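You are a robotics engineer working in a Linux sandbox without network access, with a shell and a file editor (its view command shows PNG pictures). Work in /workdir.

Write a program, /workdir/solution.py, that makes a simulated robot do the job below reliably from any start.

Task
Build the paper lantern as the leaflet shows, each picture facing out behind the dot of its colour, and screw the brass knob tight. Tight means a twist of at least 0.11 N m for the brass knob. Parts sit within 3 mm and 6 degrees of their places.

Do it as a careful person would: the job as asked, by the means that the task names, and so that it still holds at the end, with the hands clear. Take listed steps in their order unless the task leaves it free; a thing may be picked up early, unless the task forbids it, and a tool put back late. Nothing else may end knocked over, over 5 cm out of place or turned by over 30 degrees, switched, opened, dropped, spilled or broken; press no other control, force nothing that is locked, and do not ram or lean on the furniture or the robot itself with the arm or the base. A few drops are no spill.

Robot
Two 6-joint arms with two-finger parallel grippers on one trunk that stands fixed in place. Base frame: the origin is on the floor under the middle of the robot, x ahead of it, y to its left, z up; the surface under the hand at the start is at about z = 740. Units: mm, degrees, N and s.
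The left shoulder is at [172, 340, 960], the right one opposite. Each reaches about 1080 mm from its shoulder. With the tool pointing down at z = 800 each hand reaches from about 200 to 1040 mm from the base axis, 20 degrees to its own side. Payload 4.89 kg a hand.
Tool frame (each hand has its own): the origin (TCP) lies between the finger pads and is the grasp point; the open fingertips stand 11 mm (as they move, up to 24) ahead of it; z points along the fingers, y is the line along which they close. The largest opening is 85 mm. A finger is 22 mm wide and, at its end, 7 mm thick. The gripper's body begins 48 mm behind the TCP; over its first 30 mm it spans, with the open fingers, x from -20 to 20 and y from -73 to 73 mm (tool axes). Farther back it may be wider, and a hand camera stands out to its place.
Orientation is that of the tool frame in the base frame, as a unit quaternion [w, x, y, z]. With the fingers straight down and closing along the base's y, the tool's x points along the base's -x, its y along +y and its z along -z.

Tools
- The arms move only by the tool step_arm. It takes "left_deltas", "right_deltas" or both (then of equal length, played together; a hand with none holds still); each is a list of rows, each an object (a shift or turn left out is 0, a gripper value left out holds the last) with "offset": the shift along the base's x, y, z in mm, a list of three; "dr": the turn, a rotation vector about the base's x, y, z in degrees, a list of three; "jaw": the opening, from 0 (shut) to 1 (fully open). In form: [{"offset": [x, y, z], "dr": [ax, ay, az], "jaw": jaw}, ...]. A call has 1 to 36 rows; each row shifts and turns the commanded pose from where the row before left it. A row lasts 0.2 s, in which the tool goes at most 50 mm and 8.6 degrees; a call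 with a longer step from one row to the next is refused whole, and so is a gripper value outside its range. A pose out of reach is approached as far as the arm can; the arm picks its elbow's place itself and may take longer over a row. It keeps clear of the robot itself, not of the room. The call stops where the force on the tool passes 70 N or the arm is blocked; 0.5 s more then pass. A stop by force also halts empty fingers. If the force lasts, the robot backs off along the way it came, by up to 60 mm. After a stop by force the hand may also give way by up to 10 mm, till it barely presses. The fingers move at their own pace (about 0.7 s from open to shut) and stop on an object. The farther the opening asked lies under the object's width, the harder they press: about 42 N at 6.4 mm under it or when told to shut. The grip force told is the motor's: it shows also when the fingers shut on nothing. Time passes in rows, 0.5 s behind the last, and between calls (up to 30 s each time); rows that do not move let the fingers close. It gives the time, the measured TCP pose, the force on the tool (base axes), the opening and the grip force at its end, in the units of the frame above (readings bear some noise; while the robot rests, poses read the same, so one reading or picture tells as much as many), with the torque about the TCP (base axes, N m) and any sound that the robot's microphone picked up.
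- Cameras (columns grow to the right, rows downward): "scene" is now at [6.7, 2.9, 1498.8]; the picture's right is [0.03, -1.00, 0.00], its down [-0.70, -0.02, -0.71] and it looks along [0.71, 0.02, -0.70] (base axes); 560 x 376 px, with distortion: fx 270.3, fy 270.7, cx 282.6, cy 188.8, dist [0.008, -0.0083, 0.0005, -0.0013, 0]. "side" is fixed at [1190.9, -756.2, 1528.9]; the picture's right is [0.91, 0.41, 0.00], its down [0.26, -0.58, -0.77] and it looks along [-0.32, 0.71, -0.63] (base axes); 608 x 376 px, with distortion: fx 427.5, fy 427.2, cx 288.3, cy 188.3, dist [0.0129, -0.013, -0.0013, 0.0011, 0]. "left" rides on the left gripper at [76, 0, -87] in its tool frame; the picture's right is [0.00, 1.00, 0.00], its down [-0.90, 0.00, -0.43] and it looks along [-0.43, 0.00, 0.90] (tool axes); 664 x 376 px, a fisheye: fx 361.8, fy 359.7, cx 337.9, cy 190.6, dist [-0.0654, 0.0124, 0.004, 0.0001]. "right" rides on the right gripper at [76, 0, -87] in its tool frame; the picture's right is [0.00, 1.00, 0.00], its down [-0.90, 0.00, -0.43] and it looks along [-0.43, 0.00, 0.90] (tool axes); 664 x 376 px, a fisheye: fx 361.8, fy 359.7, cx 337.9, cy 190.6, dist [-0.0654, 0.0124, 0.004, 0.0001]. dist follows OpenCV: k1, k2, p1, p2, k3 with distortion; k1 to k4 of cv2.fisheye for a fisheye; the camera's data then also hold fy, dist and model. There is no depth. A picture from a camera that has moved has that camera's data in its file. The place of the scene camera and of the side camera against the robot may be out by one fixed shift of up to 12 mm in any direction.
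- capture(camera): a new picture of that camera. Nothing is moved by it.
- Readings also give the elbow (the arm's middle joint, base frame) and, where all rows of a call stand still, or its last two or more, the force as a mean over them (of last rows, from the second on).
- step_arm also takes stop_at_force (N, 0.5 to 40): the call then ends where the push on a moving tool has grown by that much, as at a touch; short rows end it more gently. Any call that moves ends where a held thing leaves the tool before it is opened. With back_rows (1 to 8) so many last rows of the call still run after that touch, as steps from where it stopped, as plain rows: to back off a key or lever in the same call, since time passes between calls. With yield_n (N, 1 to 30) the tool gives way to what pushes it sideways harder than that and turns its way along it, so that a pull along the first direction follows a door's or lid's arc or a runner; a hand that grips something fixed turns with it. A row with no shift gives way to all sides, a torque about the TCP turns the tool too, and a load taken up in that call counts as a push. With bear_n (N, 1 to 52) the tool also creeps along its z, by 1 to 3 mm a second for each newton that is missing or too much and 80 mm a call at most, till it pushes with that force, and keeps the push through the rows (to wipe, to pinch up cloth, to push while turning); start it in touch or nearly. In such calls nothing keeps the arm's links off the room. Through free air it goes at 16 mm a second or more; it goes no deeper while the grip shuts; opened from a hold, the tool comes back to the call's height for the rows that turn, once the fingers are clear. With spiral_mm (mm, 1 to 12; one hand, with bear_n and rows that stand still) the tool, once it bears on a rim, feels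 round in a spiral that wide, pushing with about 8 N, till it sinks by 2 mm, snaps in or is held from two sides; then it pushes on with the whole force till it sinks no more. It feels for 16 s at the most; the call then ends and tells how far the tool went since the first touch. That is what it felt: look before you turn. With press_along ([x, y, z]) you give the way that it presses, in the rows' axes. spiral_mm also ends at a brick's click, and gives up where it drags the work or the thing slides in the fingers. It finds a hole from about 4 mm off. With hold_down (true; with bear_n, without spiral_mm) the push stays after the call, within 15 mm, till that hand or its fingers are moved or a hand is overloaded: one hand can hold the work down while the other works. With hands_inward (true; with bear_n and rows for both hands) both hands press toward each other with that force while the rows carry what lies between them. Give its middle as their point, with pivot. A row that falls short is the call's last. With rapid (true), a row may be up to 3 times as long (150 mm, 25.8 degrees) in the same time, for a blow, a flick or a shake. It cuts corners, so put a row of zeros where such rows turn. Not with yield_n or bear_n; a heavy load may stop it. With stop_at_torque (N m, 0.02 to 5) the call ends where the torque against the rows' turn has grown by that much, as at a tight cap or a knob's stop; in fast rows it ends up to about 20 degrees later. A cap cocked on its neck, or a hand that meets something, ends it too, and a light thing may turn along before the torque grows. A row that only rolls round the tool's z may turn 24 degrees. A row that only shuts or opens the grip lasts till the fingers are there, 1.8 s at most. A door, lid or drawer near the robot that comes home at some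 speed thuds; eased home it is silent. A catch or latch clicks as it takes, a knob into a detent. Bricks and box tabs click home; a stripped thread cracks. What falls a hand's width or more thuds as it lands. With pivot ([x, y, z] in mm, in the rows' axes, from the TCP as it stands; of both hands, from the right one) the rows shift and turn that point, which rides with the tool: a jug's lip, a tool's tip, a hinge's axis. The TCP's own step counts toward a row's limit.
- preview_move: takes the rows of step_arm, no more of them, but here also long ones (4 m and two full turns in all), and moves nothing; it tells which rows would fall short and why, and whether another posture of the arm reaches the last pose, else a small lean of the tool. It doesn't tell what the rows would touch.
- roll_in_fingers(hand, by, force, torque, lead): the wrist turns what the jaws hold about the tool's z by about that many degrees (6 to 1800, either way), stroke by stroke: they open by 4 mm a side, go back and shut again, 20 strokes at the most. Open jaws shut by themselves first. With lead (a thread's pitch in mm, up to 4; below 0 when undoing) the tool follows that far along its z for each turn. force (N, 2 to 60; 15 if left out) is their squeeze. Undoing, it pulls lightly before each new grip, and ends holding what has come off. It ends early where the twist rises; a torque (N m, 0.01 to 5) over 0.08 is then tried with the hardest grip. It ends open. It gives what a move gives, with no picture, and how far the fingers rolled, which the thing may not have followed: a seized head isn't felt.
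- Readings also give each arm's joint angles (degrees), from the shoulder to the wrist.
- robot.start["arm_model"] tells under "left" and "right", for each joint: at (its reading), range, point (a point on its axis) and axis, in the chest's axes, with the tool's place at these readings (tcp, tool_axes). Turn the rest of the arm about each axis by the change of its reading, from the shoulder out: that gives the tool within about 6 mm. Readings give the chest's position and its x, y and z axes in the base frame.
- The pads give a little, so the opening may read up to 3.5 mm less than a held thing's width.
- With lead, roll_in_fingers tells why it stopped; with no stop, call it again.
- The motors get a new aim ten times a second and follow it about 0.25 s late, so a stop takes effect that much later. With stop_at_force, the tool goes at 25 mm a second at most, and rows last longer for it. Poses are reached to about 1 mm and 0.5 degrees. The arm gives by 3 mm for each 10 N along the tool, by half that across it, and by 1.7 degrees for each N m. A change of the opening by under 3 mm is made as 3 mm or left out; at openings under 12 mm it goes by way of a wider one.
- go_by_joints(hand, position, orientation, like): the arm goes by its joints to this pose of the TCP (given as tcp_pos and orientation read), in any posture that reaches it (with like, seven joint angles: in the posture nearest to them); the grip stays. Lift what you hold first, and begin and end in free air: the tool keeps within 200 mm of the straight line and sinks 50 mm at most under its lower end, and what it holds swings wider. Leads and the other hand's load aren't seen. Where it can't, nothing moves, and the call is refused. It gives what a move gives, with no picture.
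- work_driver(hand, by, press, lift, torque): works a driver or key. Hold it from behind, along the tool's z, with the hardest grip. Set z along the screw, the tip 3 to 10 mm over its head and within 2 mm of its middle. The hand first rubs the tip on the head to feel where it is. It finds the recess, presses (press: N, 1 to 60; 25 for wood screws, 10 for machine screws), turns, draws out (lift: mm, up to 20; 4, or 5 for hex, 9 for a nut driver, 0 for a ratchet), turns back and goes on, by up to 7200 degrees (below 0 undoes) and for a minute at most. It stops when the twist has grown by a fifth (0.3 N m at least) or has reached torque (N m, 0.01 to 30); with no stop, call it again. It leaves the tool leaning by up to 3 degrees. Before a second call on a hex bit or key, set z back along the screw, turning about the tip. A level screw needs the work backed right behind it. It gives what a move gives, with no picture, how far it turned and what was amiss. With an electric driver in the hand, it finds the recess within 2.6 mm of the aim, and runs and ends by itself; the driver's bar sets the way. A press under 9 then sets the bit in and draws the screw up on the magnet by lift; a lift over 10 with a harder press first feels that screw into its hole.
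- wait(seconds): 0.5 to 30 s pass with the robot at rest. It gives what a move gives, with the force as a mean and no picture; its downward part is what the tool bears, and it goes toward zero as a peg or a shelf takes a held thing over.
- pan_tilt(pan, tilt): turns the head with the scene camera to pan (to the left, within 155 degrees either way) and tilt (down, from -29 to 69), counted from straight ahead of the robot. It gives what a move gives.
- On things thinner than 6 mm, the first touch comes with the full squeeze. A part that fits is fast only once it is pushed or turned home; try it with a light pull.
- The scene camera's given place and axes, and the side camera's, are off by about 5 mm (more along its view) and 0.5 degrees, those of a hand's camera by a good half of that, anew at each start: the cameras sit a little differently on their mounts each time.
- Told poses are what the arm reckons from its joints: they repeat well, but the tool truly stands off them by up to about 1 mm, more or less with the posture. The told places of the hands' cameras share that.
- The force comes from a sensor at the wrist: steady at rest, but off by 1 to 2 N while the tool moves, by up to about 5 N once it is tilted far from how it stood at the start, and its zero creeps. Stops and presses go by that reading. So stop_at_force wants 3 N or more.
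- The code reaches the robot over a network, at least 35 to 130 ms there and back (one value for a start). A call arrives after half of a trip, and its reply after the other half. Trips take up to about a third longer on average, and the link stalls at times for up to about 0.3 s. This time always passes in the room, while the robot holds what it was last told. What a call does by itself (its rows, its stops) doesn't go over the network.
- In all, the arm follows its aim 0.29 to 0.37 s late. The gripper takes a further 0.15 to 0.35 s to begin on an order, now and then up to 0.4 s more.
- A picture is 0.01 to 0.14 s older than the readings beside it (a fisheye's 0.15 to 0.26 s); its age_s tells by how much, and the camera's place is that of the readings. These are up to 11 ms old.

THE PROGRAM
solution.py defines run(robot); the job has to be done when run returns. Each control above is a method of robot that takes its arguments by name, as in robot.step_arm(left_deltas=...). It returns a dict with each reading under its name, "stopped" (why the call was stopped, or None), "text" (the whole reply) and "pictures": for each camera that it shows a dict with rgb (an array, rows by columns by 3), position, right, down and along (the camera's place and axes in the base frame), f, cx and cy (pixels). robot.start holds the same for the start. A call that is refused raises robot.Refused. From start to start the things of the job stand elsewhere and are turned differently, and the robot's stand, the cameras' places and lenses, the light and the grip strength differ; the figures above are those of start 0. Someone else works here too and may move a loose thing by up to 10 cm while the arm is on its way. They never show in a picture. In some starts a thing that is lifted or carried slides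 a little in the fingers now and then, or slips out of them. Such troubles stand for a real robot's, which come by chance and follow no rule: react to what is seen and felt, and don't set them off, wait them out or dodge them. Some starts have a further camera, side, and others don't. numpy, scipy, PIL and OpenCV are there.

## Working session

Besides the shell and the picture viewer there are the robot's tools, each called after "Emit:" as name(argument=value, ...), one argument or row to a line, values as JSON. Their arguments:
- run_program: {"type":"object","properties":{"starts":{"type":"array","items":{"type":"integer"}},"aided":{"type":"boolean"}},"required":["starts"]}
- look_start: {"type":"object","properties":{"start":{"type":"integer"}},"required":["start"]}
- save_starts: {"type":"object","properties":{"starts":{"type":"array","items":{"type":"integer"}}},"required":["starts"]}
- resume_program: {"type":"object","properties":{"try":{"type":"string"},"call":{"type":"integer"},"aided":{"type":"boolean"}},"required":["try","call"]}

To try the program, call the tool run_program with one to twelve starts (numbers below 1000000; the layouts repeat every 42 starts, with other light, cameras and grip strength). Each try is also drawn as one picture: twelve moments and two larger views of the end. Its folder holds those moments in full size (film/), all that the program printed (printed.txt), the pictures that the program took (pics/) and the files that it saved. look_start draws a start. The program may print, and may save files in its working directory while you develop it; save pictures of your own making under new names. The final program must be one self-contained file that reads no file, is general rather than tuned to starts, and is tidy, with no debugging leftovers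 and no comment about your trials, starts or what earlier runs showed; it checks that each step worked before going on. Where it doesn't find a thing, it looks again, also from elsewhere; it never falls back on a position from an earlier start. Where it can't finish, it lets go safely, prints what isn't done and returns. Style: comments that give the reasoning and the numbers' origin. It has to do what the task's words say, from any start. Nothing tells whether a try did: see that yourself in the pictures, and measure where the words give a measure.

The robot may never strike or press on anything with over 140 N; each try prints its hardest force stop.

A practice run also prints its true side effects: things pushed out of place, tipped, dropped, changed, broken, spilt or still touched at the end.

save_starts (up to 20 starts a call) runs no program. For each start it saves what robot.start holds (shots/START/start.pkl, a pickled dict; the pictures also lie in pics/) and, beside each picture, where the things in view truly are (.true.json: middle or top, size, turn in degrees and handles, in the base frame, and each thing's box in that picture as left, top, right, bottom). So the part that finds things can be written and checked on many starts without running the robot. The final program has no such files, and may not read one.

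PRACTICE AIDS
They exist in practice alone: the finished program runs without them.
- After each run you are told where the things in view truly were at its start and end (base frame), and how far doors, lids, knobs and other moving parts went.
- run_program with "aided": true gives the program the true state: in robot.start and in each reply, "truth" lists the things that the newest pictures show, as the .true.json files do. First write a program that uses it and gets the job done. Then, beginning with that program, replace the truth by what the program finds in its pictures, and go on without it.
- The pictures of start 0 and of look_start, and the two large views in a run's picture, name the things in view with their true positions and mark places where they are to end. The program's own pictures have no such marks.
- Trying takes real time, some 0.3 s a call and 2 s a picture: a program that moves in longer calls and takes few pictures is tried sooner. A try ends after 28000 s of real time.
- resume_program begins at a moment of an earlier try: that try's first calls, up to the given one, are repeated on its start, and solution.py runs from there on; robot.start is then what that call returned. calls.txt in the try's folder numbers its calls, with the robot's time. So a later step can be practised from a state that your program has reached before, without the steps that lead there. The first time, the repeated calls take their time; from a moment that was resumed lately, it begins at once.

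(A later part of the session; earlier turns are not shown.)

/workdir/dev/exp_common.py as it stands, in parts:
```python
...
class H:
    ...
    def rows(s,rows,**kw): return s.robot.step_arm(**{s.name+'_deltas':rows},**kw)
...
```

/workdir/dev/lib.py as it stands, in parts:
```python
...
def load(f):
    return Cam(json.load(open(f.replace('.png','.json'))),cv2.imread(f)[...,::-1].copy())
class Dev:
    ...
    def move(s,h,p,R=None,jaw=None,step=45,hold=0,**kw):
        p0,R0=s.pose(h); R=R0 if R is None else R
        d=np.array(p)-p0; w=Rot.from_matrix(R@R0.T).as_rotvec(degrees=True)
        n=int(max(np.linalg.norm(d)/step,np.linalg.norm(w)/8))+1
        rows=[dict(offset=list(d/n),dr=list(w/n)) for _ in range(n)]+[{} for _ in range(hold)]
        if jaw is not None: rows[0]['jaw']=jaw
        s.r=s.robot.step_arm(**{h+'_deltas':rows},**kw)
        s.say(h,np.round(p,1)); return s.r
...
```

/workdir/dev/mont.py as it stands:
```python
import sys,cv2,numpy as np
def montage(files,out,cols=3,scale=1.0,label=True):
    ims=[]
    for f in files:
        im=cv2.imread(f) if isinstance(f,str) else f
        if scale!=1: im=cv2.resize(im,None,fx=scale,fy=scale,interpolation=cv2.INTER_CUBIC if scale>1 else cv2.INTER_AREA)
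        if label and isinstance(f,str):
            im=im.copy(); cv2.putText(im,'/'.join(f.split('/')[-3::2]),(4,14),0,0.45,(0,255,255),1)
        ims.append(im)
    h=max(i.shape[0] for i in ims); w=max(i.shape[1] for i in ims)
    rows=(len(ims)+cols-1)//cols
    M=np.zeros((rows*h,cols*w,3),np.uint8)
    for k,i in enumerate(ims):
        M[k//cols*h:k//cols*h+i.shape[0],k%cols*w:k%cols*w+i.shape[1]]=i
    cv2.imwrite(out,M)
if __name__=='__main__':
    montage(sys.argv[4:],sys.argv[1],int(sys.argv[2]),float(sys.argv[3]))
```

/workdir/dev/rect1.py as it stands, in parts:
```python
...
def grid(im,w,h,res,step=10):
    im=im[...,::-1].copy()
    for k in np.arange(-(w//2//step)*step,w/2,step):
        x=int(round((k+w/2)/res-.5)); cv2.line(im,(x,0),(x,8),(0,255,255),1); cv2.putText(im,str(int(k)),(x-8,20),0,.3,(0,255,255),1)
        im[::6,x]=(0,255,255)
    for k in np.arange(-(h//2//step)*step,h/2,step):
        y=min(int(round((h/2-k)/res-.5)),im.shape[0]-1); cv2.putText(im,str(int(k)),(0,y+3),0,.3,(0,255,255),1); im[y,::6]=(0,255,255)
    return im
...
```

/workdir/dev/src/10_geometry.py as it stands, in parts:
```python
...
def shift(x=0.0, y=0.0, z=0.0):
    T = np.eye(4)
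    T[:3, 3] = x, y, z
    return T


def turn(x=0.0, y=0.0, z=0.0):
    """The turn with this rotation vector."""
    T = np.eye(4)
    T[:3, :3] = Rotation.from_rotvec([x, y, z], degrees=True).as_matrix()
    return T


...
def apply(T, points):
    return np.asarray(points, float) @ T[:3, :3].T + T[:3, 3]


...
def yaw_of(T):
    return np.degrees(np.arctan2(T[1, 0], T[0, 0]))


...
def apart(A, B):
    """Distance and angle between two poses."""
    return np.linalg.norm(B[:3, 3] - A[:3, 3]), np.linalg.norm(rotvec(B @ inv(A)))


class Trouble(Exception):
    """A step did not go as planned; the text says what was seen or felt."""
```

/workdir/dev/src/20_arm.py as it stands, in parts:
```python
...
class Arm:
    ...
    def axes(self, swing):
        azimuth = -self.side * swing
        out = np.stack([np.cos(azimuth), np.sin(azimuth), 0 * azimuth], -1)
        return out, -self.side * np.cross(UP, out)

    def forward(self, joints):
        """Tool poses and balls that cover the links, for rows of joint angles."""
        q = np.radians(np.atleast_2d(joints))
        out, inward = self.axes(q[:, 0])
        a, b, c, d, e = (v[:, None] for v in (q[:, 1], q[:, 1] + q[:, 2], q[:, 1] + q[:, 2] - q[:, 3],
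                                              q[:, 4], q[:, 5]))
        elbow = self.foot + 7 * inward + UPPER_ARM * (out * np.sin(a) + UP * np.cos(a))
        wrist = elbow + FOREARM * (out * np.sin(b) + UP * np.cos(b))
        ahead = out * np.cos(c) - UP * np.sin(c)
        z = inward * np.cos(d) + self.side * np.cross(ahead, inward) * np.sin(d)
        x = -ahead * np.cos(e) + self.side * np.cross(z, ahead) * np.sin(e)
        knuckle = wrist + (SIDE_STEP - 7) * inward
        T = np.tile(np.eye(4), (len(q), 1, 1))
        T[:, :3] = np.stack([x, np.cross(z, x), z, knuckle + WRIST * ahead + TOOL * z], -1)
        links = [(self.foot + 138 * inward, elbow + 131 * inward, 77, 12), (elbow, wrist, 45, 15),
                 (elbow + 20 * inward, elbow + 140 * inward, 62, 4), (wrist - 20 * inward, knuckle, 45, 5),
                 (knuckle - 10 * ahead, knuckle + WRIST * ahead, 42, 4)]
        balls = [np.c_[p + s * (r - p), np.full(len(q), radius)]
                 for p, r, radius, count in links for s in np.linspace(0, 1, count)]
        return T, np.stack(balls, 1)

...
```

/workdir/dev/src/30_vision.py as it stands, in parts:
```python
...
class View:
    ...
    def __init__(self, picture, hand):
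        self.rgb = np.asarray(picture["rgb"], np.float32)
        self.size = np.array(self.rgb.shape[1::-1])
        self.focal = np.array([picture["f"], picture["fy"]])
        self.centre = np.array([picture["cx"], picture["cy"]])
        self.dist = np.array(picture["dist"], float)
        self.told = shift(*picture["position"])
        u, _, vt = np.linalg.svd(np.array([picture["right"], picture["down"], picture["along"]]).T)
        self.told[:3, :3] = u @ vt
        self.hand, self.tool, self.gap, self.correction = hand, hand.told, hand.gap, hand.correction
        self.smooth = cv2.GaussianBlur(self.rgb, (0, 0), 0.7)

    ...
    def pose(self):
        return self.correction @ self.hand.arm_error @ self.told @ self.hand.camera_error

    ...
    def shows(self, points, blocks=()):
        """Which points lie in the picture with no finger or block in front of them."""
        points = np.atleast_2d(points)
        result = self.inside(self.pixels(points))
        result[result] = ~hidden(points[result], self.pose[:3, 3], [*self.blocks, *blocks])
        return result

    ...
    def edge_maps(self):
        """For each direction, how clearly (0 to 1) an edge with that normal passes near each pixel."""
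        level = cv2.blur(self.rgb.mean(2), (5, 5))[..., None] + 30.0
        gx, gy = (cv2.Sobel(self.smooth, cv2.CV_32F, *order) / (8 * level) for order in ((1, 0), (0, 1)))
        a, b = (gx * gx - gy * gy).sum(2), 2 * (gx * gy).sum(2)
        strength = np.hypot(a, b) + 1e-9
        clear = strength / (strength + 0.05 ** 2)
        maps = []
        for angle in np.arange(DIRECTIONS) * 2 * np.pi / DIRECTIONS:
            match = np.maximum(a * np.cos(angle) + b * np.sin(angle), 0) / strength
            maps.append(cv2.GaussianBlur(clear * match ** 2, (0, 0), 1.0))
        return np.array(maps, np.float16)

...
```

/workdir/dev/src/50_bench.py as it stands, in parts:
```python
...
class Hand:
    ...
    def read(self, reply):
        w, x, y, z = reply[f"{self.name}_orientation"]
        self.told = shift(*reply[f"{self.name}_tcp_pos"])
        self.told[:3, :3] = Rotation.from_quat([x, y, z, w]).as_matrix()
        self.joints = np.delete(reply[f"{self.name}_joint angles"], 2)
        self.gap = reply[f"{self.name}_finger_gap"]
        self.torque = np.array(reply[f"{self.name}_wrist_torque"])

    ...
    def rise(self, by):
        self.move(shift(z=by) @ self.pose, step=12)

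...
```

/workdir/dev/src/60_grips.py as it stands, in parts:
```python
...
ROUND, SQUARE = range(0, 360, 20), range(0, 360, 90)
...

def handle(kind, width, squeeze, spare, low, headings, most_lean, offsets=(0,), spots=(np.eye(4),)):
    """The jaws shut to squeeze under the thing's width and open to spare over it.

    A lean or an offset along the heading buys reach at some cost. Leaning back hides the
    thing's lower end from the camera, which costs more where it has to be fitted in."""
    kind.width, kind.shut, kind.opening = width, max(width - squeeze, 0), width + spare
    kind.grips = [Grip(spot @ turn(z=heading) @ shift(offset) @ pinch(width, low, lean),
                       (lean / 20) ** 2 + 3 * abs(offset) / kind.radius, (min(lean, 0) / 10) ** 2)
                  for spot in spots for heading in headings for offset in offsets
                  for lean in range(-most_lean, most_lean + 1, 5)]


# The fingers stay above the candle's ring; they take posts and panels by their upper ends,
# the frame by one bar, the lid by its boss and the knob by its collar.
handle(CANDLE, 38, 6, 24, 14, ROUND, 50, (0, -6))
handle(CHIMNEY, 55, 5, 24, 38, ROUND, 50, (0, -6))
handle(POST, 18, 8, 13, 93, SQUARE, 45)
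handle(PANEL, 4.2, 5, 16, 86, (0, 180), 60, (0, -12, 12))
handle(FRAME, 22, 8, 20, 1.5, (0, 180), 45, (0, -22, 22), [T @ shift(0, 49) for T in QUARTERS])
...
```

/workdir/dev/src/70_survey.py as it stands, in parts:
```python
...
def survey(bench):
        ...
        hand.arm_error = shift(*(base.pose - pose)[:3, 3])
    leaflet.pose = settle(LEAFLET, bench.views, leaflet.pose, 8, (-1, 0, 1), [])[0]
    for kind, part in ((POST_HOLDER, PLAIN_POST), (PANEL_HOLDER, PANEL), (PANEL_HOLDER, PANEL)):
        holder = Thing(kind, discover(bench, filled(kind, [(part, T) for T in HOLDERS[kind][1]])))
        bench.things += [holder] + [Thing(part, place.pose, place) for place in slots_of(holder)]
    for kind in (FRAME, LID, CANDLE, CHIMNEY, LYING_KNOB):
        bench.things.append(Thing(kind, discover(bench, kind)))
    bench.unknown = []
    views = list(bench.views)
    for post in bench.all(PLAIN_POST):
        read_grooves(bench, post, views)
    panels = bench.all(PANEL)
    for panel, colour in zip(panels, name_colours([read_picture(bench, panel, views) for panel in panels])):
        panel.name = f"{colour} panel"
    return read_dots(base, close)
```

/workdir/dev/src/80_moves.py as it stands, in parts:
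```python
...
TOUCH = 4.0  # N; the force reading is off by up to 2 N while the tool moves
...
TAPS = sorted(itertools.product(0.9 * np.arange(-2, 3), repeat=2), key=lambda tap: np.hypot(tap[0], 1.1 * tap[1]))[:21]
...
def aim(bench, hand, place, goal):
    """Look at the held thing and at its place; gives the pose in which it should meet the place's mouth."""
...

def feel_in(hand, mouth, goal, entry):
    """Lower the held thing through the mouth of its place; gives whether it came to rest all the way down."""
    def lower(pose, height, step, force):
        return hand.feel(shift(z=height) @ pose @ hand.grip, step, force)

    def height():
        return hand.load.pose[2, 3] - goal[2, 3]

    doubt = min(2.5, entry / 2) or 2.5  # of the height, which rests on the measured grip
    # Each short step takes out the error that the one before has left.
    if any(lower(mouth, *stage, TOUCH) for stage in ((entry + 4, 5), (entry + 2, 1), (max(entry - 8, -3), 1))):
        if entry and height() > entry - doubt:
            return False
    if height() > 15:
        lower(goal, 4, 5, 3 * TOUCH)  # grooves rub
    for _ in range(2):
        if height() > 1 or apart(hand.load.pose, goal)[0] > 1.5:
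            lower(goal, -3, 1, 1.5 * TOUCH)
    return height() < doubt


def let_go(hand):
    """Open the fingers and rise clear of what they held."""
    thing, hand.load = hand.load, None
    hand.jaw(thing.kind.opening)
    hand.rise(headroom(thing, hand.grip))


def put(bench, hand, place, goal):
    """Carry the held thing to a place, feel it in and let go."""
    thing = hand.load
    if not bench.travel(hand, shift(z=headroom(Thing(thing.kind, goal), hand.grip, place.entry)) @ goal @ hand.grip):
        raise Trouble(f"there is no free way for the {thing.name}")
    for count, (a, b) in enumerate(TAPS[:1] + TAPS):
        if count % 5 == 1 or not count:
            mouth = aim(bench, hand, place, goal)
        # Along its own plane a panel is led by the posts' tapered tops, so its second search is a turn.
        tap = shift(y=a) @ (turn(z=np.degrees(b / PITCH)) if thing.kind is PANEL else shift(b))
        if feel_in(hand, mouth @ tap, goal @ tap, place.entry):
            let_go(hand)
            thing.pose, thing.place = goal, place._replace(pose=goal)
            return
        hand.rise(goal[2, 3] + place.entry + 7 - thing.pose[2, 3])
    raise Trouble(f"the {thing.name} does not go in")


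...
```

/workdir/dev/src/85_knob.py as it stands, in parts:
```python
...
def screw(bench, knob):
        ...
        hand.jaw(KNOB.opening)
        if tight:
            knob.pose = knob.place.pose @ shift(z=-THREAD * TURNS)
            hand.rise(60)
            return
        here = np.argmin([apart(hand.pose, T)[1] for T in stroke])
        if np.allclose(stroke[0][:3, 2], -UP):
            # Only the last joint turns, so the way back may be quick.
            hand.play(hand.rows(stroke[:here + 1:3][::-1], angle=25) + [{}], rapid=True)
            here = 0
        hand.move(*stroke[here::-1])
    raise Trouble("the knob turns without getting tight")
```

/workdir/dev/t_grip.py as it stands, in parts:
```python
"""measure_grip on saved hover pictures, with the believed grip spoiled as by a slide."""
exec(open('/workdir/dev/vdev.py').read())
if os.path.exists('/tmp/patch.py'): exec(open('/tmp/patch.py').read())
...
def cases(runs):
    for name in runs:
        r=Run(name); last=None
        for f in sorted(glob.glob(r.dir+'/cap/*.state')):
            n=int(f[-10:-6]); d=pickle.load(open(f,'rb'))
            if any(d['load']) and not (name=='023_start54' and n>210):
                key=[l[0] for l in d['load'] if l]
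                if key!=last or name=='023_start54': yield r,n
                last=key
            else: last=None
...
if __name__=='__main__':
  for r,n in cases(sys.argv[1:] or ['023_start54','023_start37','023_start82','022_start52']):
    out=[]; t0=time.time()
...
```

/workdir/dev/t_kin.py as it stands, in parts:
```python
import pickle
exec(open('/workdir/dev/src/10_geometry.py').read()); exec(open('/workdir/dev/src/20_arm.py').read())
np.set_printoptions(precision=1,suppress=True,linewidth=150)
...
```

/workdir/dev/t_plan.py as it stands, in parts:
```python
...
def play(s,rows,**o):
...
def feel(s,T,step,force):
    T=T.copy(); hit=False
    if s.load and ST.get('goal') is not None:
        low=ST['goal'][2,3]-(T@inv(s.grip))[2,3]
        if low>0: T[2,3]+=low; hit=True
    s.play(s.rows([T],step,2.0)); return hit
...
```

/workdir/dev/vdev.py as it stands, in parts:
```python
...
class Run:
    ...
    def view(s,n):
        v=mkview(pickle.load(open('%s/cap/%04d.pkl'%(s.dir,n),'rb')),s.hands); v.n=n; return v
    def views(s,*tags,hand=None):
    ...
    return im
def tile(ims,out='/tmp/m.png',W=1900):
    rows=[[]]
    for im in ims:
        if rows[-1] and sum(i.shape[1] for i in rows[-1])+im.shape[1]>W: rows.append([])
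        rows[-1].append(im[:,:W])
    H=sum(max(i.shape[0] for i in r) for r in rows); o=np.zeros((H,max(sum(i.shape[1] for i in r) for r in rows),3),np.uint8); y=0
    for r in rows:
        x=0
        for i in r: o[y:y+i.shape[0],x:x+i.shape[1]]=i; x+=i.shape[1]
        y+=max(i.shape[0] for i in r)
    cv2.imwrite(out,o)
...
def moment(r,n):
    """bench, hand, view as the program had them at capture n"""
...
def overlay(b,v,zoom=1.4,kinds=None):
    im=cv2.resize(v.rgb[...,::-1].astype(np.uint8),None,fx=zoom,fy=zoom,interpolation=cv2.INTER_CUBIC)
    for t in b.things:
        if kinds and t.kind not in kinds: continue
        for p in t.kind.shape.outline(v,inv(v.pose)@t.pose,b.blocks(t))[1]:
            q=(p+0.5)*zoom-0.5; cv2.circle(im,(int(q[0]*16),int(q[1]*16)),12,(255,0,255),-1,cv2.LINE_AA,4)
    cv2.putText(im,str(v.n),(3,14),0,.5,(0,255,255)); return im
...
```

```bash
cd /workdir/runs; grep -h leant 0*/log.txt | cut -c1-420 | head -12; grep -c leant 0*/log.txt | grep -v ':0'; python - <<'EOF'
import pickle
s=pickle.load(open('/workdir/shots/0/start.pkl','rb')); print(s.keys()); print(s['arm_model']['right'])
EOF
```

```text
#29 t=52  left_deltas=12 rows -> [824.9, -57.0, 826.4] F[2.3, -1.5, 0.7] T[0.23, 0.17, -0.3] gap 85.0/0.0  the left upper arm leant on something, up to 5 N:
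#58 t=156  left_deltas=13 rows stop_at_force=6.0 -> [960.6, 84.4, 788.3] F[0.6, 0.7, 0.5] T[-0.1, 0.08, -0.05] gap 46.4/0.1  the left upper arm leant on something, up to 36 N: hardest press of base, trunk or arm so far:36 N
#60 t=158  left_deltas=3 rows -> [960.6, 84.4, 781.9] F[1.6, 0.7, 0.4] T[-0.09, 0.18, -0.02] gap 46.4/0.2  the left upper arm leant on something, up to 56 N: hardest press of base, trunk or arm so far:56 N
#61 t=160  left_deltas=1 rows -> [960.2, 84.2, 783.1] F[1.1, 0.5, 2.8] T[0.0, 0.19, -0.07] gap 26.0/22.0  the left upper arm leant on something, up to 57 N: hardest press of base, trunk or arm so far:57 N
#62 t=163  left_deltas=14 rows stop_at_force=20 -> [959.4, 83.5, 838.3] F[1.4, 1.2, 0.6] T[-0.18, 0.2, -0.1] gap 26.0/22.1  the left upper arm leant on something, up to 49 N: hardest press of base, trunk or arm so far:57 N
#55 t=151  right_deltas=13 rows stop_at_force=6.0 -> [1010.8, -168.0, 778.6] F[0.9, -0.5, -0.1] T[0.1, 0.11, 0.06] gap 42.3/0.0  the right upper arm leant on something, up to 57 N: hardest press of base, trunk or arm so far:56 N
#57 t=153  right_deltas=3 rows -> [1008.5, -168.9, 791.7] F[0.5, -0.4, -0.4] T[0.06, 0.05, 0.06] gap 42.3/0.2 stopped in row 3 (right hand): the arm was blocked (upper arm on something outside) the right upper arm leant on something, up to 82 N: hardest press of base, trunk or arm so far:82 N
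#61 t=167  right_deltas=13 rows stop_at_force=6.0 -> [1010.8, -168.1, 778.2] F[0.3, -0.8, 0.0] T[0.13, 0.04, 0.11] gap 42.3/0.1  the right upper arm leant on something, up to 56 N: hardest press of base, trunk or arm so far:82 N
#63 t=168  right_deltas=3 rows -> [1009.4, -165.1, 768.8] F[0.8, -0.5, 0.1] T[0.09, 0.13, 0.06] gap 42.3/0.1  the right upper arm leant on something, up to 68 N: hardest press of base, trunk or arm so far:82 N
#64 t=170  right_deltas=1 rows -> [1006.8, -165.1, 784.6] F[0.4, -0.7, -0.6] T[0.11, 0.03, 0.08] gap 21.9/20.3 stopped in row 1 (right hand): the arm was blocked (upper arm on something outside) the right upper arm leant on something, up to 72 N: hardest press of base, trunk or arm so far:82 N
#303 t=675  right_deltas=13 rows stop_at_force=6.0 -> [1038.8, -288.1, 774.4] F[0.8, -0.6, 0.0] T[0.05, 0.13, 0.06] gap 42.0/0.0  the right upper arm leant on something, up to 25 N:
#305 t=677  right_deltas=3 rows -> [1039.1, -288.3, 770.8] F[0.7, -0.3, 0.0] T[-0.01, 0.1, 0.04] gap 42.0/0.0  the right upper arm leant on something, up to 43 N: hardest press of base, trunk or arm so far:43 N
020_start165/log.txt:1
023_start37/log.txt:4
023_start54/log.txt:5
023_start82/log.txt:4
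dict_keys(['stopped', 'text', 'clock', 'left_tcp_pos', 'left_orientation', 'left_ft_force', 'left_wrist_torque', 'left_finger_gap', 'left_grip_force', 'left_joint angles', 'left_elbow', 'right_tcp_pos', 'right_orientation', 'right_ft_force', 'right_wrist_torque', 'right_finger_gap', 'right_grip_force', 'right_joint angles', 'right_elbow', 'chest position', 'chest axes', 'head pan, tilt', 'pictures', 'arm_model'])
{'at': [5.89, 19.67, 0.0, 84.8, 104.44, 90.04, 5.88], 'range': [[-170.0, 170.0], [-95.0, 112.0], [0.0, 0.0], [2.0, 164.0], [-66.0, 273.0], [-170.0, 170.0], [-175.0, 175.0]], 'point': [[60.0, -420.0, 0.0], [45.8, -282.7, 0.0], [45.8, -282.7, 0.0], [201.6, -398.4, 400.2], [579.1, -359.4, 302.3], [566.1, -233.1, 302.3], [665.5, -222.9, 202.3]], 'axis': [[0.0, 0.0, 1.0], [-0.1027, 0.9947, 0.0], [0.0, 0.0, 0.0], [-0.1027, 0.9947, 0.0], [0.1027, -0.9947, 0.0], [-0.9947, -0.1027, 0.0004], [-0.0003, -0.0008, -1.0]], 'slides': [False, False, False, False, False, False, False], 'tcp': [665.5, -223.0, 60.2], 'tool_axes': [[-1.0, -0.0002, 0.0003], [-0.0002, 1.0, -0.0008], [-0.0003, -0.0008, -1.0]]}
```

```bash
cd /workdir/dev; cat > /tmp/c.py <<'EOF'
exec(open('/workdir/dev/vdev.py').read())
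import matplotlib; matplotlib.use('Agg'); import matplotlib.pyplot as plt
fig,ax=plt.subplots(1,3,figsize=(18,6))
for name in ['023_start37','023_start54','023_start82','022_start52','022_start1']:
    r=Run(name); log=open(r.dir+'/log.txt').read().split('\n')
    lean={int(l.split()[0][1:]) for l in log if 'leant' in l}
    for f in sorted(glob.glob(r.dir+'/cap/*.state')):
        n=int(f[-10:-6]); 
        try: b,h,v=moment(r,n)
        except Exception as e: continue
        d=pickle.load(open('%s/cap/%04d.pkl'%(r.dir,n),'rb')); q=np.delete(d['reading'][h.name+'_joint angles'],2); arm=Arm(h.name)
        L=b.all(LEAFLET)[0].pose; E=apply(L@BOARD,[(x,1.5,150) for x in np.linspace(-210,210,211)])
        out,inw=arm.axes(np.radians(q[0])); a=np.radians(q[1]); al=out*np.sin(a)+UP*np.cos(a); bel=np.cross(inw,al); bel*=-np.sign(bel[2])
        P=(E-arm.foot-138*inw)@np.array([al,inw,bel]).T
        dist=np.hypot(np.hypot(P[:,1],P[:,2]),np.maximum(P[:,0]-425,0)); k=dist.argmin()
        if dist[k]<120:
            hit=n-1 in lean; print(name,n,h.name,hit,'d %.1f'%dist[k],P[k],q[:3],'edge z %.1f'%E[0,2], 'elbow err',arm.forward(q)[1][0,12,:3]-d['reading'][h.name+'_elbow'])
            c='r' if hit else 'g'; ax[0].plot(P[:,0],-P[:,2],c); ax[1].plot(P[:,1],-P[:,2],c); ax[2].plot(P[:,0],P[:,1],c)
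for a in ax: a.set_aspect(1); a.grid()
plt.savefig('/tmp/m.png')
EOF
python /tmp/c.py 2>&1 | cut -c1-170
```

```text
Traceback (most recent call last):
  File "/tmp/c.py", line 2, in <module>
    import matplotlib; matplotlib.use('Agg'); import matplotlib.pyplot as plt
    ^^^^^^^^^^^^^^^^^
ModuleNotFoundError: No module named 'matplotlib'
```

```bash
cd /workdir/dev; sed -i '/matplotlib/d;/^fig/d;/ax\[0\]/d;/for a in ax/d;/plt.save/d' /tmp/c.py; python /tmp/c.py 2>&1 | cut -c1-170
```

```text
023_start37 56 left False d 96.0 [384.14  -6.57  95.75] [16.2 69.6 32.3] edge z 1004.2 elbow err [-0.72  0.14  0.24]
023_start37 59 left True d 74.1 [388.23  -4.51  73.96] [15.9 72.8 34.2] edge z 1004.2 elbow err [ 0.54 -0.06 -0.42]
023_start37 94 left False d 108.0 [340.41   0.57 107.97] [ 3.2 65.3 41.6] edge z 1004.2 elbow err [ 0.12  0.36 -0.51]
023_start54 53 right False d 100.8 [411.4   -9.04 100.4 ] [10.5 70.3 38.6] edge z 1004.2 elbow err [ 0.05 -0.2   0.27]
023_start54 56 right True d 70.4 [418.54  -5.15  70.25] [10.5 74.5 38.3] edge z 1004.2 elbow err [ 0.41 -0.58 -0.52]
023_start54 59 right False d 100.9 [412.05  -7.83 100.64] [10.6 70.3 38.8] edge z 1004.2 elbow err [0.11 0.38 0.17]
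023_start54 62 right True d 69.1 [419.46  -3.94  68.97] [10.6 74.7 38. ] edge z 1004.2 elbow err [-0.25  0.19  0.25]
023_start82 289 right False d 110.7 [405.54   0.23 110.72] [-0.7 68.7 16. ] edge z 1004.2 elbow err [0.12 0.16 0.48]
023_start82 298 right False d 110.6 [405.32   0.96 110.64] [-0.8 68.7 28.3] edge z 1004.2 elbow err [0.13 0.47 0.28]
023_start82 301 right False d 107.7 [405.85   1.68 107.72] [-0.9 69.1 38.9] edge z 1004.2 elbow err [ 0.1  -0.24 -0.39]
023_start82 304 right True d 77.8 [413.12   0.23  77.84] [-0.7 73.3 39.1] edge z 1004.2 elbow err [ 0.03 -0.17  0.33]
```

```bash
cd /workdir/dev; cat > /tmp/c2.py <<'EOF'
exec(open('/workdir/dev/vdev.py').read())
ims=[]
for name,n in [('023_start37',59),('023_start54',56),('023_start82',304)]:
    r=Run(name); b,h,v=moment(r,n); L=b.all(LEAFLET)[0].pose
    for f in sorted(glob.glob(r.dir+'/cap/*.pkl')):
        d=pickle.load(open(f,'rb')); c=[t for t in d['truth'] or [] if 'leaflet' in t['name']]
        if c: print({k:x for k,x in c[0].items() if k!='box'},L[:3,3],yaw_of(L)); break
    best=[]
    for f in sorted(glob.glob(r.dir+'/cap/*.pkl'))[:40]:
        w=r.view(int(f[-8:-4])); E=apply(L@BOARD,[(x,0,150) for x in np.linspace(-210,210,21)]); best.append((w.shows(E).mean()/np.linalg.norm(w.pose[:3,3]-E.mean(0)),w))
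    for _,w in sorted(best,key=lambda x:-x[0])[:2]: ims.append(overlay(b,w,0.95,[LEAFLET]))
tile(ims)
EOF
python /tmp/c2.py; grep -A3 -B3 '^#304' ../runs/023_start82/log.txt | cut -c1-250
```

```text
{'name': 'leaflet', 'centre': [454.0, 153.0, 873.0], 'size': [420.0, 193.0, 265.0], 'yaw': 86.0, 'tilt': 0, 'foot_top_z': [740.0, 1005.0]} [454.05 152.59 740.  ] 86.3535868381105
{'name': 'leaflet', 'centre': [510.0, -121.0, 873.0], 'size': [420.0, 193.0, 265.0], 'yaw': 87.0, 'tilt': 0, 'foot_top_z': [740.0, 1005.0]} [ 510.35 -121.38  740.  ] 87.06940232765933
{'name': 'leaflet', 'centre': [531.0, -86.0, 873.0], 'size': [420.0, 193.0, 265.0], 'yaw': 91.0, 'tilt': 0, 'foot_top_z': [740.0, 1005.0]} [531.21 -86.02 740.  ] 90.945080775202
   confirm frame (-0.7 0.8 0.0|0.0 0.0 0.0) sup 0.93 T[top d[-0.1 -0.1  0.2] yaw 4.0/4 tilt 0/0.0]
#302 t=672  right_deltas=3 rows -> [1038.3, -288.1, 828.2] F[0.7, -0.7, 0.4] T[0.05, 0.13, 0.06] gap 42.0/0.1  
#303 t=675  right_deltas=13 rows stop_at_force=6.0 -> [1038.8, -288.1, 774.4] F[0.8, -0.6, 0.0] T[0.05, 0.13, 0.06] gap 42.0/0.0  the right upper arm leant on something, up to 25 N:
#304 capture right
   confirm frame (-0.0 -0.1 0.0|0.0 0.0 0.0) sup 0.95 T[top d[-0.1 -0.3  0.2] yaw 4.0/4 tilt 0/0.0]
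#305 t=677  right_deltas=3 rows -> [1039.1, -288.3, 770.8] F[0.7, -0.3, 0.0] T[-0.01, 0.1, 0.04] gap 42.0/0.0  the right upper arm leant on something, up to 43 N: hardest press of base, trunk or arm so far:43 N
#306 t=679  right_deltas=1 rows -> [1038.8, -288.8, 771.0] F[0.9, -0.5, 0.2] T[0.0, 0.18, 0.04] gap 22.1/28.4  the right upper arm leant on something, up to 47 N: hardest press of base, trunk or arm so far:47 N
```

View /tmp/m.png

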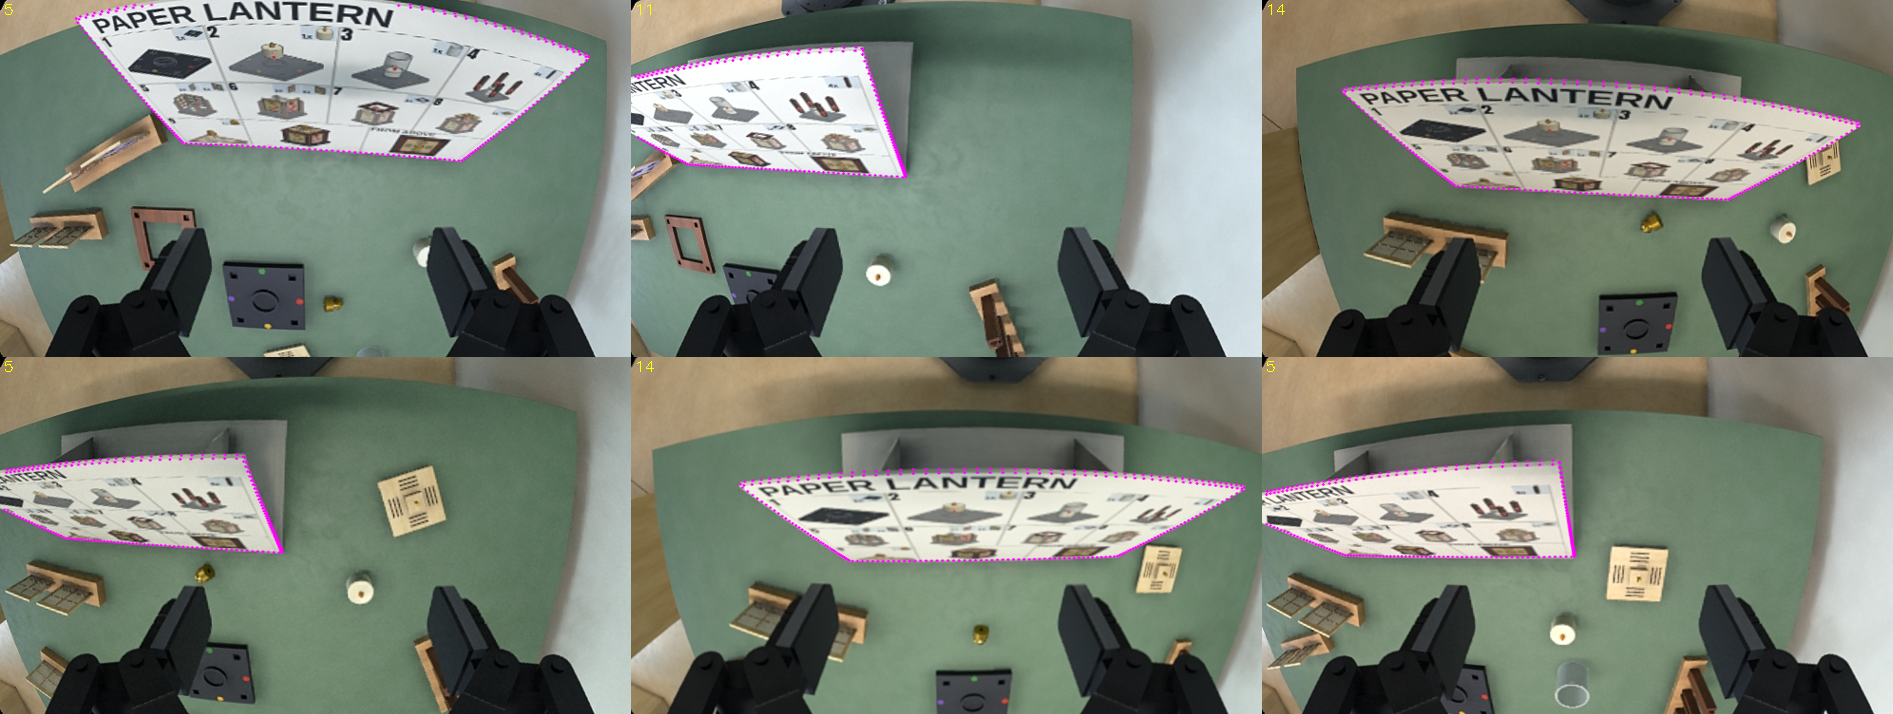

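```bash
cd /workdir/dev; cat > ed.py <<'EOF'
def sub(f,a,b):
    p='/workdir/dev/src/'+f; s=open(p).read(); assert s.count(a)==1,(f,a,s.count(a)); open(p,'w').write(s.replace(a,b))
def rep(f,start,end,new):
    p='/workdir/dev/src/'+f; s=open(p).read(); a=s.index(start); b=s.index(end,a) if end else len(s); open(p,'w').write(s[:a]+new+s[b:])
EOF
python - <<'EOF'
from ed import *
sub('20_arm.py',"elbow + 131 * inward, 77, 12)","elbow + 131 * inward, 80, 12)")
sub('30_vision.py','self.rgb = np.asarray(picture["rgb"], np.float32)','self.rgb = np.asarray(picture["rgb"])')
sub('30_vision.py','cv2.GaussianBlur(self.rgb, (0, 0), 0.7)','cv2.GaussianBlur(np.float32(self.rgb), (0, 0), 0.7)')
sub('30_vision.py','cv2.blur(self.rgb.mean(2), (5, 5))','cv2.blur(self.smooth.mean(2), (5, 5))')
sub('70_survey.py',"    views = list(bench.views)\n","    views, bench.views = bench.views, []\n")
sub('60_grips.py',"offsets=(0,), spots=(np.eye(4),)):","offsets=(0,), spots=(np.eye(4),), best_lean=0):")
sub('60_grips.py',"(lean / 20) ** 2 + 3 * abs(offset) / kind.radius","((lean - best_lean) / 20) ** 2 + 3 * abs(offset) / kind.radius")
sub('60_grips.py',"handle(POST, 18, 8, 13, 93, SQUARE, 45)\nhandle(PANEL, 4.2, 5, 16, 86, (0, 180), 60, (0, -12, 12))","handle(POST, 18, 8, 13, 90, SQUARE, 45, best_lean=10)\nhandle(PANEL, 4.2, 5, 16, 86, (0, 180), 60, (0, -12, 12), best_lean=15)")
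sub('60_grips.py',"the frame by one bar, the lid by its boss and the knob by its collar.\n","the frame by one bar, the lid by its boss and the knob by its collar. With some lean, the\n# camera sees the lower end of a post or panel from the side, which tells better if it has slid.\n")
rep('80_moves.py','def feel_in','def let_go','''def feel_in(hand, mouth, goal, entry, rim):
    """Lower the held thing through the mouth of its place, which it would meet at the height rim over the goal.

    Gives whether it went in. Its height rests on the measured grip, so it only serves to tell rim from floor."""
    def lower(pose, to, step, force):
        return hand.feel(shift(z=to) @ pose @ hand.grip, step, force)

    def height():
        return hand.load.pose[2, 3] - goal[2, 3]

    # Each short step takes out the error that the one before has left.
    if any(lower(mouth, *stage, TOUCH) for stage in ((rim + 4, 5), (rim + 2, 1), (max(entry - 8, -3), 1))):
        if entry and height() > max(rim - entry / 2, entry - 4):
            return False
    if height() > 15:
        lower(goal, 4, 5, 3 * TOUCH)  # grooves rub
    for _ in range(2):
        if height() > 1 or apart(hand.load.pose, goal)[0] > 1.5:
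            lower(goal, -3, 1, 1.5 * TOUCH)
    return not entry or height() < rim - entry / 2


''')
rep('80_moves.py','    for count, (a, b) in enumerate','    raise Trouble(f"the {thing.name} does not go in")','''    highest = -np.inf  # of the tool at a touch, which shows a slide that the pictures have missed
    for count, (a, b) in enumerate(TAPS[:1] + TAPS):
        if count % 5 == 1 or not count:
            mouth = aim(bench, hand, place, goal)
        rim = place.entry + np.clip(highest - (goal @ hand.grip)[2, 3] - place.entry, 0, 12)
        # Along its own plane a panel is led by the posts' tapered tops, so its second search is a turn.
        tap = shift(y=a) @ (turn(z=np.degrees(b / PITCH)) if thing.kind is PANEL else shift(b))
        if feel_in(hand, mouth @ tap, goal @ tap, place.entry, rim):
            let_go(hand)
            thing.pose, thing.place = goal, place._replace(pose=goal)
            return
        highest = max(highest, hand.pose[2, 3])
        hand.rise(max(highest, (goal @ hand.grip)[2, 3] + rim) + 7 - hand.pose[2, 3])
''')
sub('85_knob.py','''            hand.play(hand.rows(stroke[:here + 1:3][::-1], angle=25) + [{}], rapid=True)
            here = 0
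        hand.move(*stroke[here::-1])''','''            hand.play(hand.rows(stroke[:here + 1:3][::-1], angle=25) + [{}, {}], rapid=True)
        else:
            hand.move(*stroke[here::-1])''')
EOF
(OMP_NUM_THREADS=1 python t_plan.py $(seq 0 2 41) > /tmp/a.txt 2>&1 & OMP_NUM_THREADS=1 python t_plan.py $(seq 1 2 41) > /tmp/b.txt 2>&1; wait); sort -n /tmp/a.txt /tmp/b.txt | cut -c1-190
```

```text
0 850,0 ca:l0 ch:l5 po:l20 po:l20 po:l10 po:l10 gr:r15 pu:r15 re:r15 ye:r35 fr:r30 li:l5 kn:l-68 screw:l10/120 gap 20 rows 3481 11s
1 750,-50 kn:l-77* ca:l5 ch:l0 po:l10 po:l10 po:r10 po:l10 gr:r15 pu:r15 re:r15 ye:r10 fr:r5 li:l0 kn:l-68 screw:l0/270 gap 22 rows 3233 16s
2 700,50 ca:l0 ch:r0 po:l10 po:l10 po:l10 po:l10 gr:r15 pu:r15 re:l15 ye:l15 fr:r5 li:r-5 kn:r-73 screw:r0/270 gap 22 rows 3149 13s
3 750,-100 kn:l-77* ca:l0 ch:l0 po:r10 po:l10 po:l10 po:l10 gr:r15 pu:r15 re:r15 ye:r15 fr:r5 li:r0 kn:l-68 screw:l0/270 gap 22 rows 3260 16s
4 750,0 ca:r0 ch:l0 po:l10 po:l10 po:l5 po:l10 gr:r15 pu:r15 re:l15 ye:r10 fr:r5 li:l10 kn:l-68 screw:l0/270 gap 18 rows 3142 13s
5 800,50 ca:r0 ch:l0 po:l10 po:l10 po:l10 po:l10 gr:r15 pu:r15 re:r15 ye:r25 fr:r10 li:l0 kn:r-78 screw:l0/270 gap 19 rows 3155 11s
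6 750,-100 ca:r0 ch:l10 po:r10 po:l10 po:l10 po:l10 gr:r15 pu:r15 re:r15 ye:r15 fr:r5 li:l0 kn:l-68 screw:l0/270 gap 22 rows 3184 15s
7 750,-100 ca:l5 ch:l0 po:l15 po:l10 po:l10 po:l10 gr:r15 pu:r15 re:r15 ye:r15 fr:r5 li:r0 kn:l-73 screw:l0/270 gap 18 rows 3036 13s
8 800,-100 ca:l10 ch:r0 po:l25 po:l15 po:l5 po:l10 gr:r15 pu:r15 re:r15 ye:r15 fr:r5 li:l10 kn:l-68 screw:r0/270 gap 22 rows 3272 15s
9 800,-100 ca:l15 ch:l5 po:l25 po:l20 po:l15 po:l10 gr:r15 pu:r15 re:r15 ye:r15 fr:r5 li:r0 kn:l-73 screw:r0/270 gap 21 rows 3087 14s
10 650,0 kn:l-77* ca:l0 ch:r0 po:r10 po:r10 po:r10 po:r10 gr:l15 pu:l15 re:l10 ye:l10 fr:l5 li:l0 kn:l-68 screw:l0/270 gap 19 rows 3188 16s
11 850,0 kn:l-77* ca:l5 ch:l5 po:l20 po:l10 po:l5 po:l5 gr:r15 pu:r15 re:r15 ye:r35 fr:r5 li:l5 kn:l-68 screw:l10/120 gap 21 rows 3642 14s
12 850,-50 !!no hand can bring the frame to its place gap 99 rows 0 5s
13 850,0 kn:l-57* ca:r5 ch:l5 po:l20 po:l20 po:l10 po:l10 gr:r15 pu:r15 re:r15 ye:r35 fr:r10 li:l5 kn:r-68 screw:l10/120 gap 17 rows 3829 14s
14 700,-50 ca:l10 ch:l0 po:l10 po:l10 po:l10 po:l10 gr:r15 pu:r15 re:r15 ye:r15 fr:r5 li:l0 kn:l-68 screw:l0/270 gap 21 rows 2978 12s
15 800,-50 ca:l0 ch:l0 po:l20 po:l10 po:l10 po:l10 gr:r15 pu:r15 re:r15 ye:r15 fr:r5 li:r0 kn:l-78 screw:r0/270 gap 22 rows 3068 14s
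16 750,-100 kn:l-77* ca:l0 ch:l10 po:l15 po:l10 po:l10 po:l10 gr:r15 pu:r15 re:r15 ye:r15 fr:r5 li:l0 kn:l-68 screw:l0/270 gap 21 rows 3203 14s
17 800,-50 ca:l0 ch:l0 po:l20 po:l10 po:l10 po:l10 gr:r15 pu:r15 re:r15 ye:r15 fr:r5 li:r0 kn:l-68 screw:r0/270 gap 21 rows 3048 11s
18 850,0 kn:l-77* ca:l5 ch:l5 po:l20 po:l15 po:l10 po:l5 gr:r15 pu:r15 re:r15 ye:r35 fr:r20 li:l5 kn:l-68 screw:l10/120 gap 19 rows 3618 12s
19 800,-50 ca:l45 ch:l0 po:r10 po:l10 po:l10 po:l10 gr:r15 pu:r15 re:r15 ye:r15 fr:r5 li:l15 kn:r-68 screw:r0/270 gap 21 rows 3186 15s
20 750,-50 kn:r-77* ca:r0 ch:r0 po:l10 po:l10 po:l10 po:l10 gr:r15 pu:r15 re:r15 ye:r15 fr:r5 li:l0 kn:r-68 screw:l0/270 gap 22 rows 3262 15s
21 800,-100 ca:l5 ch:r0 po:r25 po:l20 po:l10 po:l10 gr:r15 pu:r15 re:r15 ye:r15 fr:r5 li:r10 kn:l-78 screw:r0/270 gap 20 rows 3151 13s
22 750,0 ca:l5 ch:l0 po:l10 po:l10 po:l10 po:l10 gr:r10 pu:r15 re:l15 ye:r15 fr:r5 li:l0 kn:l-68 screw:l0/270 gap 22 rows 3061 12s
23 800,50 ca:l5 ch:l0 po:l10 po:l10 po:l10 po:l10 gr:r15 pu:r15 re:l15 ye:r25 fr:r5 li:l0 kn:l-68 screw:l0/270 gap 21 rows 3125 12s
24 700,-50 kn:r-77* ca:l0 ch:l10 po:l10 po:l10 po:l10 po:l10 gr:r15 pu:r15 re:l15 ye:r15 fr:r10 li:r0 kn:l-68 screw:l0/270 gap 22 rows 3327 15s
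25 800,-50 ca:l0 ch:l5 po:l20 po:l10 po:l10 po:l10 gr:r15 pu:r15 re:r15 ye:r15 fr:r5 li:l5 kn:l-83 screw:r0/270 gap 22 rows 3076 13s
26 850,50 ca:l0 ch:l30 po:l15 po:l15 po:l10 po:l10 gr:r15 pu:r15 re:l25 ye:r40 fr:r5 li:l0 kn:l-68 screw:l0/270 gap 7 rows 3138 11s
27 850,50 kn:r-77* ca:l5 ch:l15 po:l15 po:l15 po:l10 po:l10 gr:r15 pu:r15 re:l15 ye:l45 fr:r5 li:l5 kn:r-68 screw:l0/270 gap 22 rows 3370 14s
28 800,0 ca:l0 ch:r0 po:l10 po:l10 po:l10 po:l10 gr:r15 pu:r15 re:r15 ye:r20 fr:r5 li:l20 kn:l-68 screw:l0/270 gap 22 rows 3081 11s
29 850,-50 ca:l10 ch:l40 po:l25 po:l30 po:l10 po:l15 gr:r15 pu:r15 re:r15 ye:r30 fr:r5 li:l15 kn:l-83 screw:r0/270 gap 19 rows 3075 14s
30 800,0 kn:l-77* ca:r0 ch:l0 po:l15 po:l10 po:l10 po:l10 gr:r15 pu:r15 re:l15 ye:r20 fr:r15 li:l20 kn:l-68 screw:l0/270 gap 20 rows 3331 14s
31 850,0 kn:l-77* ca:r5 ch:l5 po:l20 po:l20 po:l10 po:l10 gr:r15 pu:r15 re:l15 ye:r30 fr:l5 li:l5 kn:l-68 screw:l10/120 gap 7 rows 3808 15s
32 850,0 ca:l5 ch:l5 po:l20 po:l20 po:l10 po:l10 gr:r15 pu:r15 re:l15 ye:r30 fr:r5 li:r5 kn:l-68 screw:l10/120 gap 7 rows 3532 11s
33 800,-50 kn:l-82* ca:r0 ch:l0 po:l20 po:l10 po:l10 po:l10 gr:r15 pu:r15 re:r15 ye:r15 fr:r5 li:l5 kn:l-68 screw:r0/270 gap 19 rows 3300 14s
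34 700,-100 kn:r-77* ca:l0 ch:l0 po:r10 po:l10 po:l10 po:l15 gr:r15 pu:r15 re:l15 ye:r15 fr:r5 li:l0 kn:l-68 screw:l0/270 gap 22 rows 3441 16s
35 900,-50 !!no hand can bring the candle to its place gap 99 rows 0 7s
36 700,50 kn:r-82* ca:l0 ch:r0 po:l10 po:l10 po:l10 po:l10 gr:r15 pu:r15 re:l15 ye:l15 fr:r5 li:l0 kn:r-68 screw:r0/270 gap 22 rows 3450 16s
37 800,50 li:r40* ca:l0 ch:l15 po:l10 po:l10 po:l10 po:l10 gr:r15 pu:r15 re:l10 ye:l20 fr:r5 li:l0 kn:l-68 screw:l0/270 gap 22 rows 3338 13s
38 750,0 kn:l-77* ca:l0 ch:l0 po:l10 po:l10 po:l10 po:l10 gr:r15 pu:r15 re:l15 ye:l15 fr:r5 li:l0 kn:l-68 screw:l0/270 gap 21 rows 3235 14s
39 800,-100 ca:r5 ch:l20 po:r20 po:l20 po:l10 po:l10 gr:r15 pu:r15 re:r15 ye:r15 fr:r25 li:l15 kn:l-68 screw:r0/270 gap 20 rows 3243 15s
40 900,-100 !!no hand can bring the frame to its place gap 99 rows 0 7s
41 700,-50 ca:l10 ch:l0 po:l10 po:l10 po:l10 po:l10 gr:r15 pu:r15 re:l15 ye:r15 fr:r5 li:l0 kn:l-68 screw:l0/270 gap 20 rows 3105 13s
```

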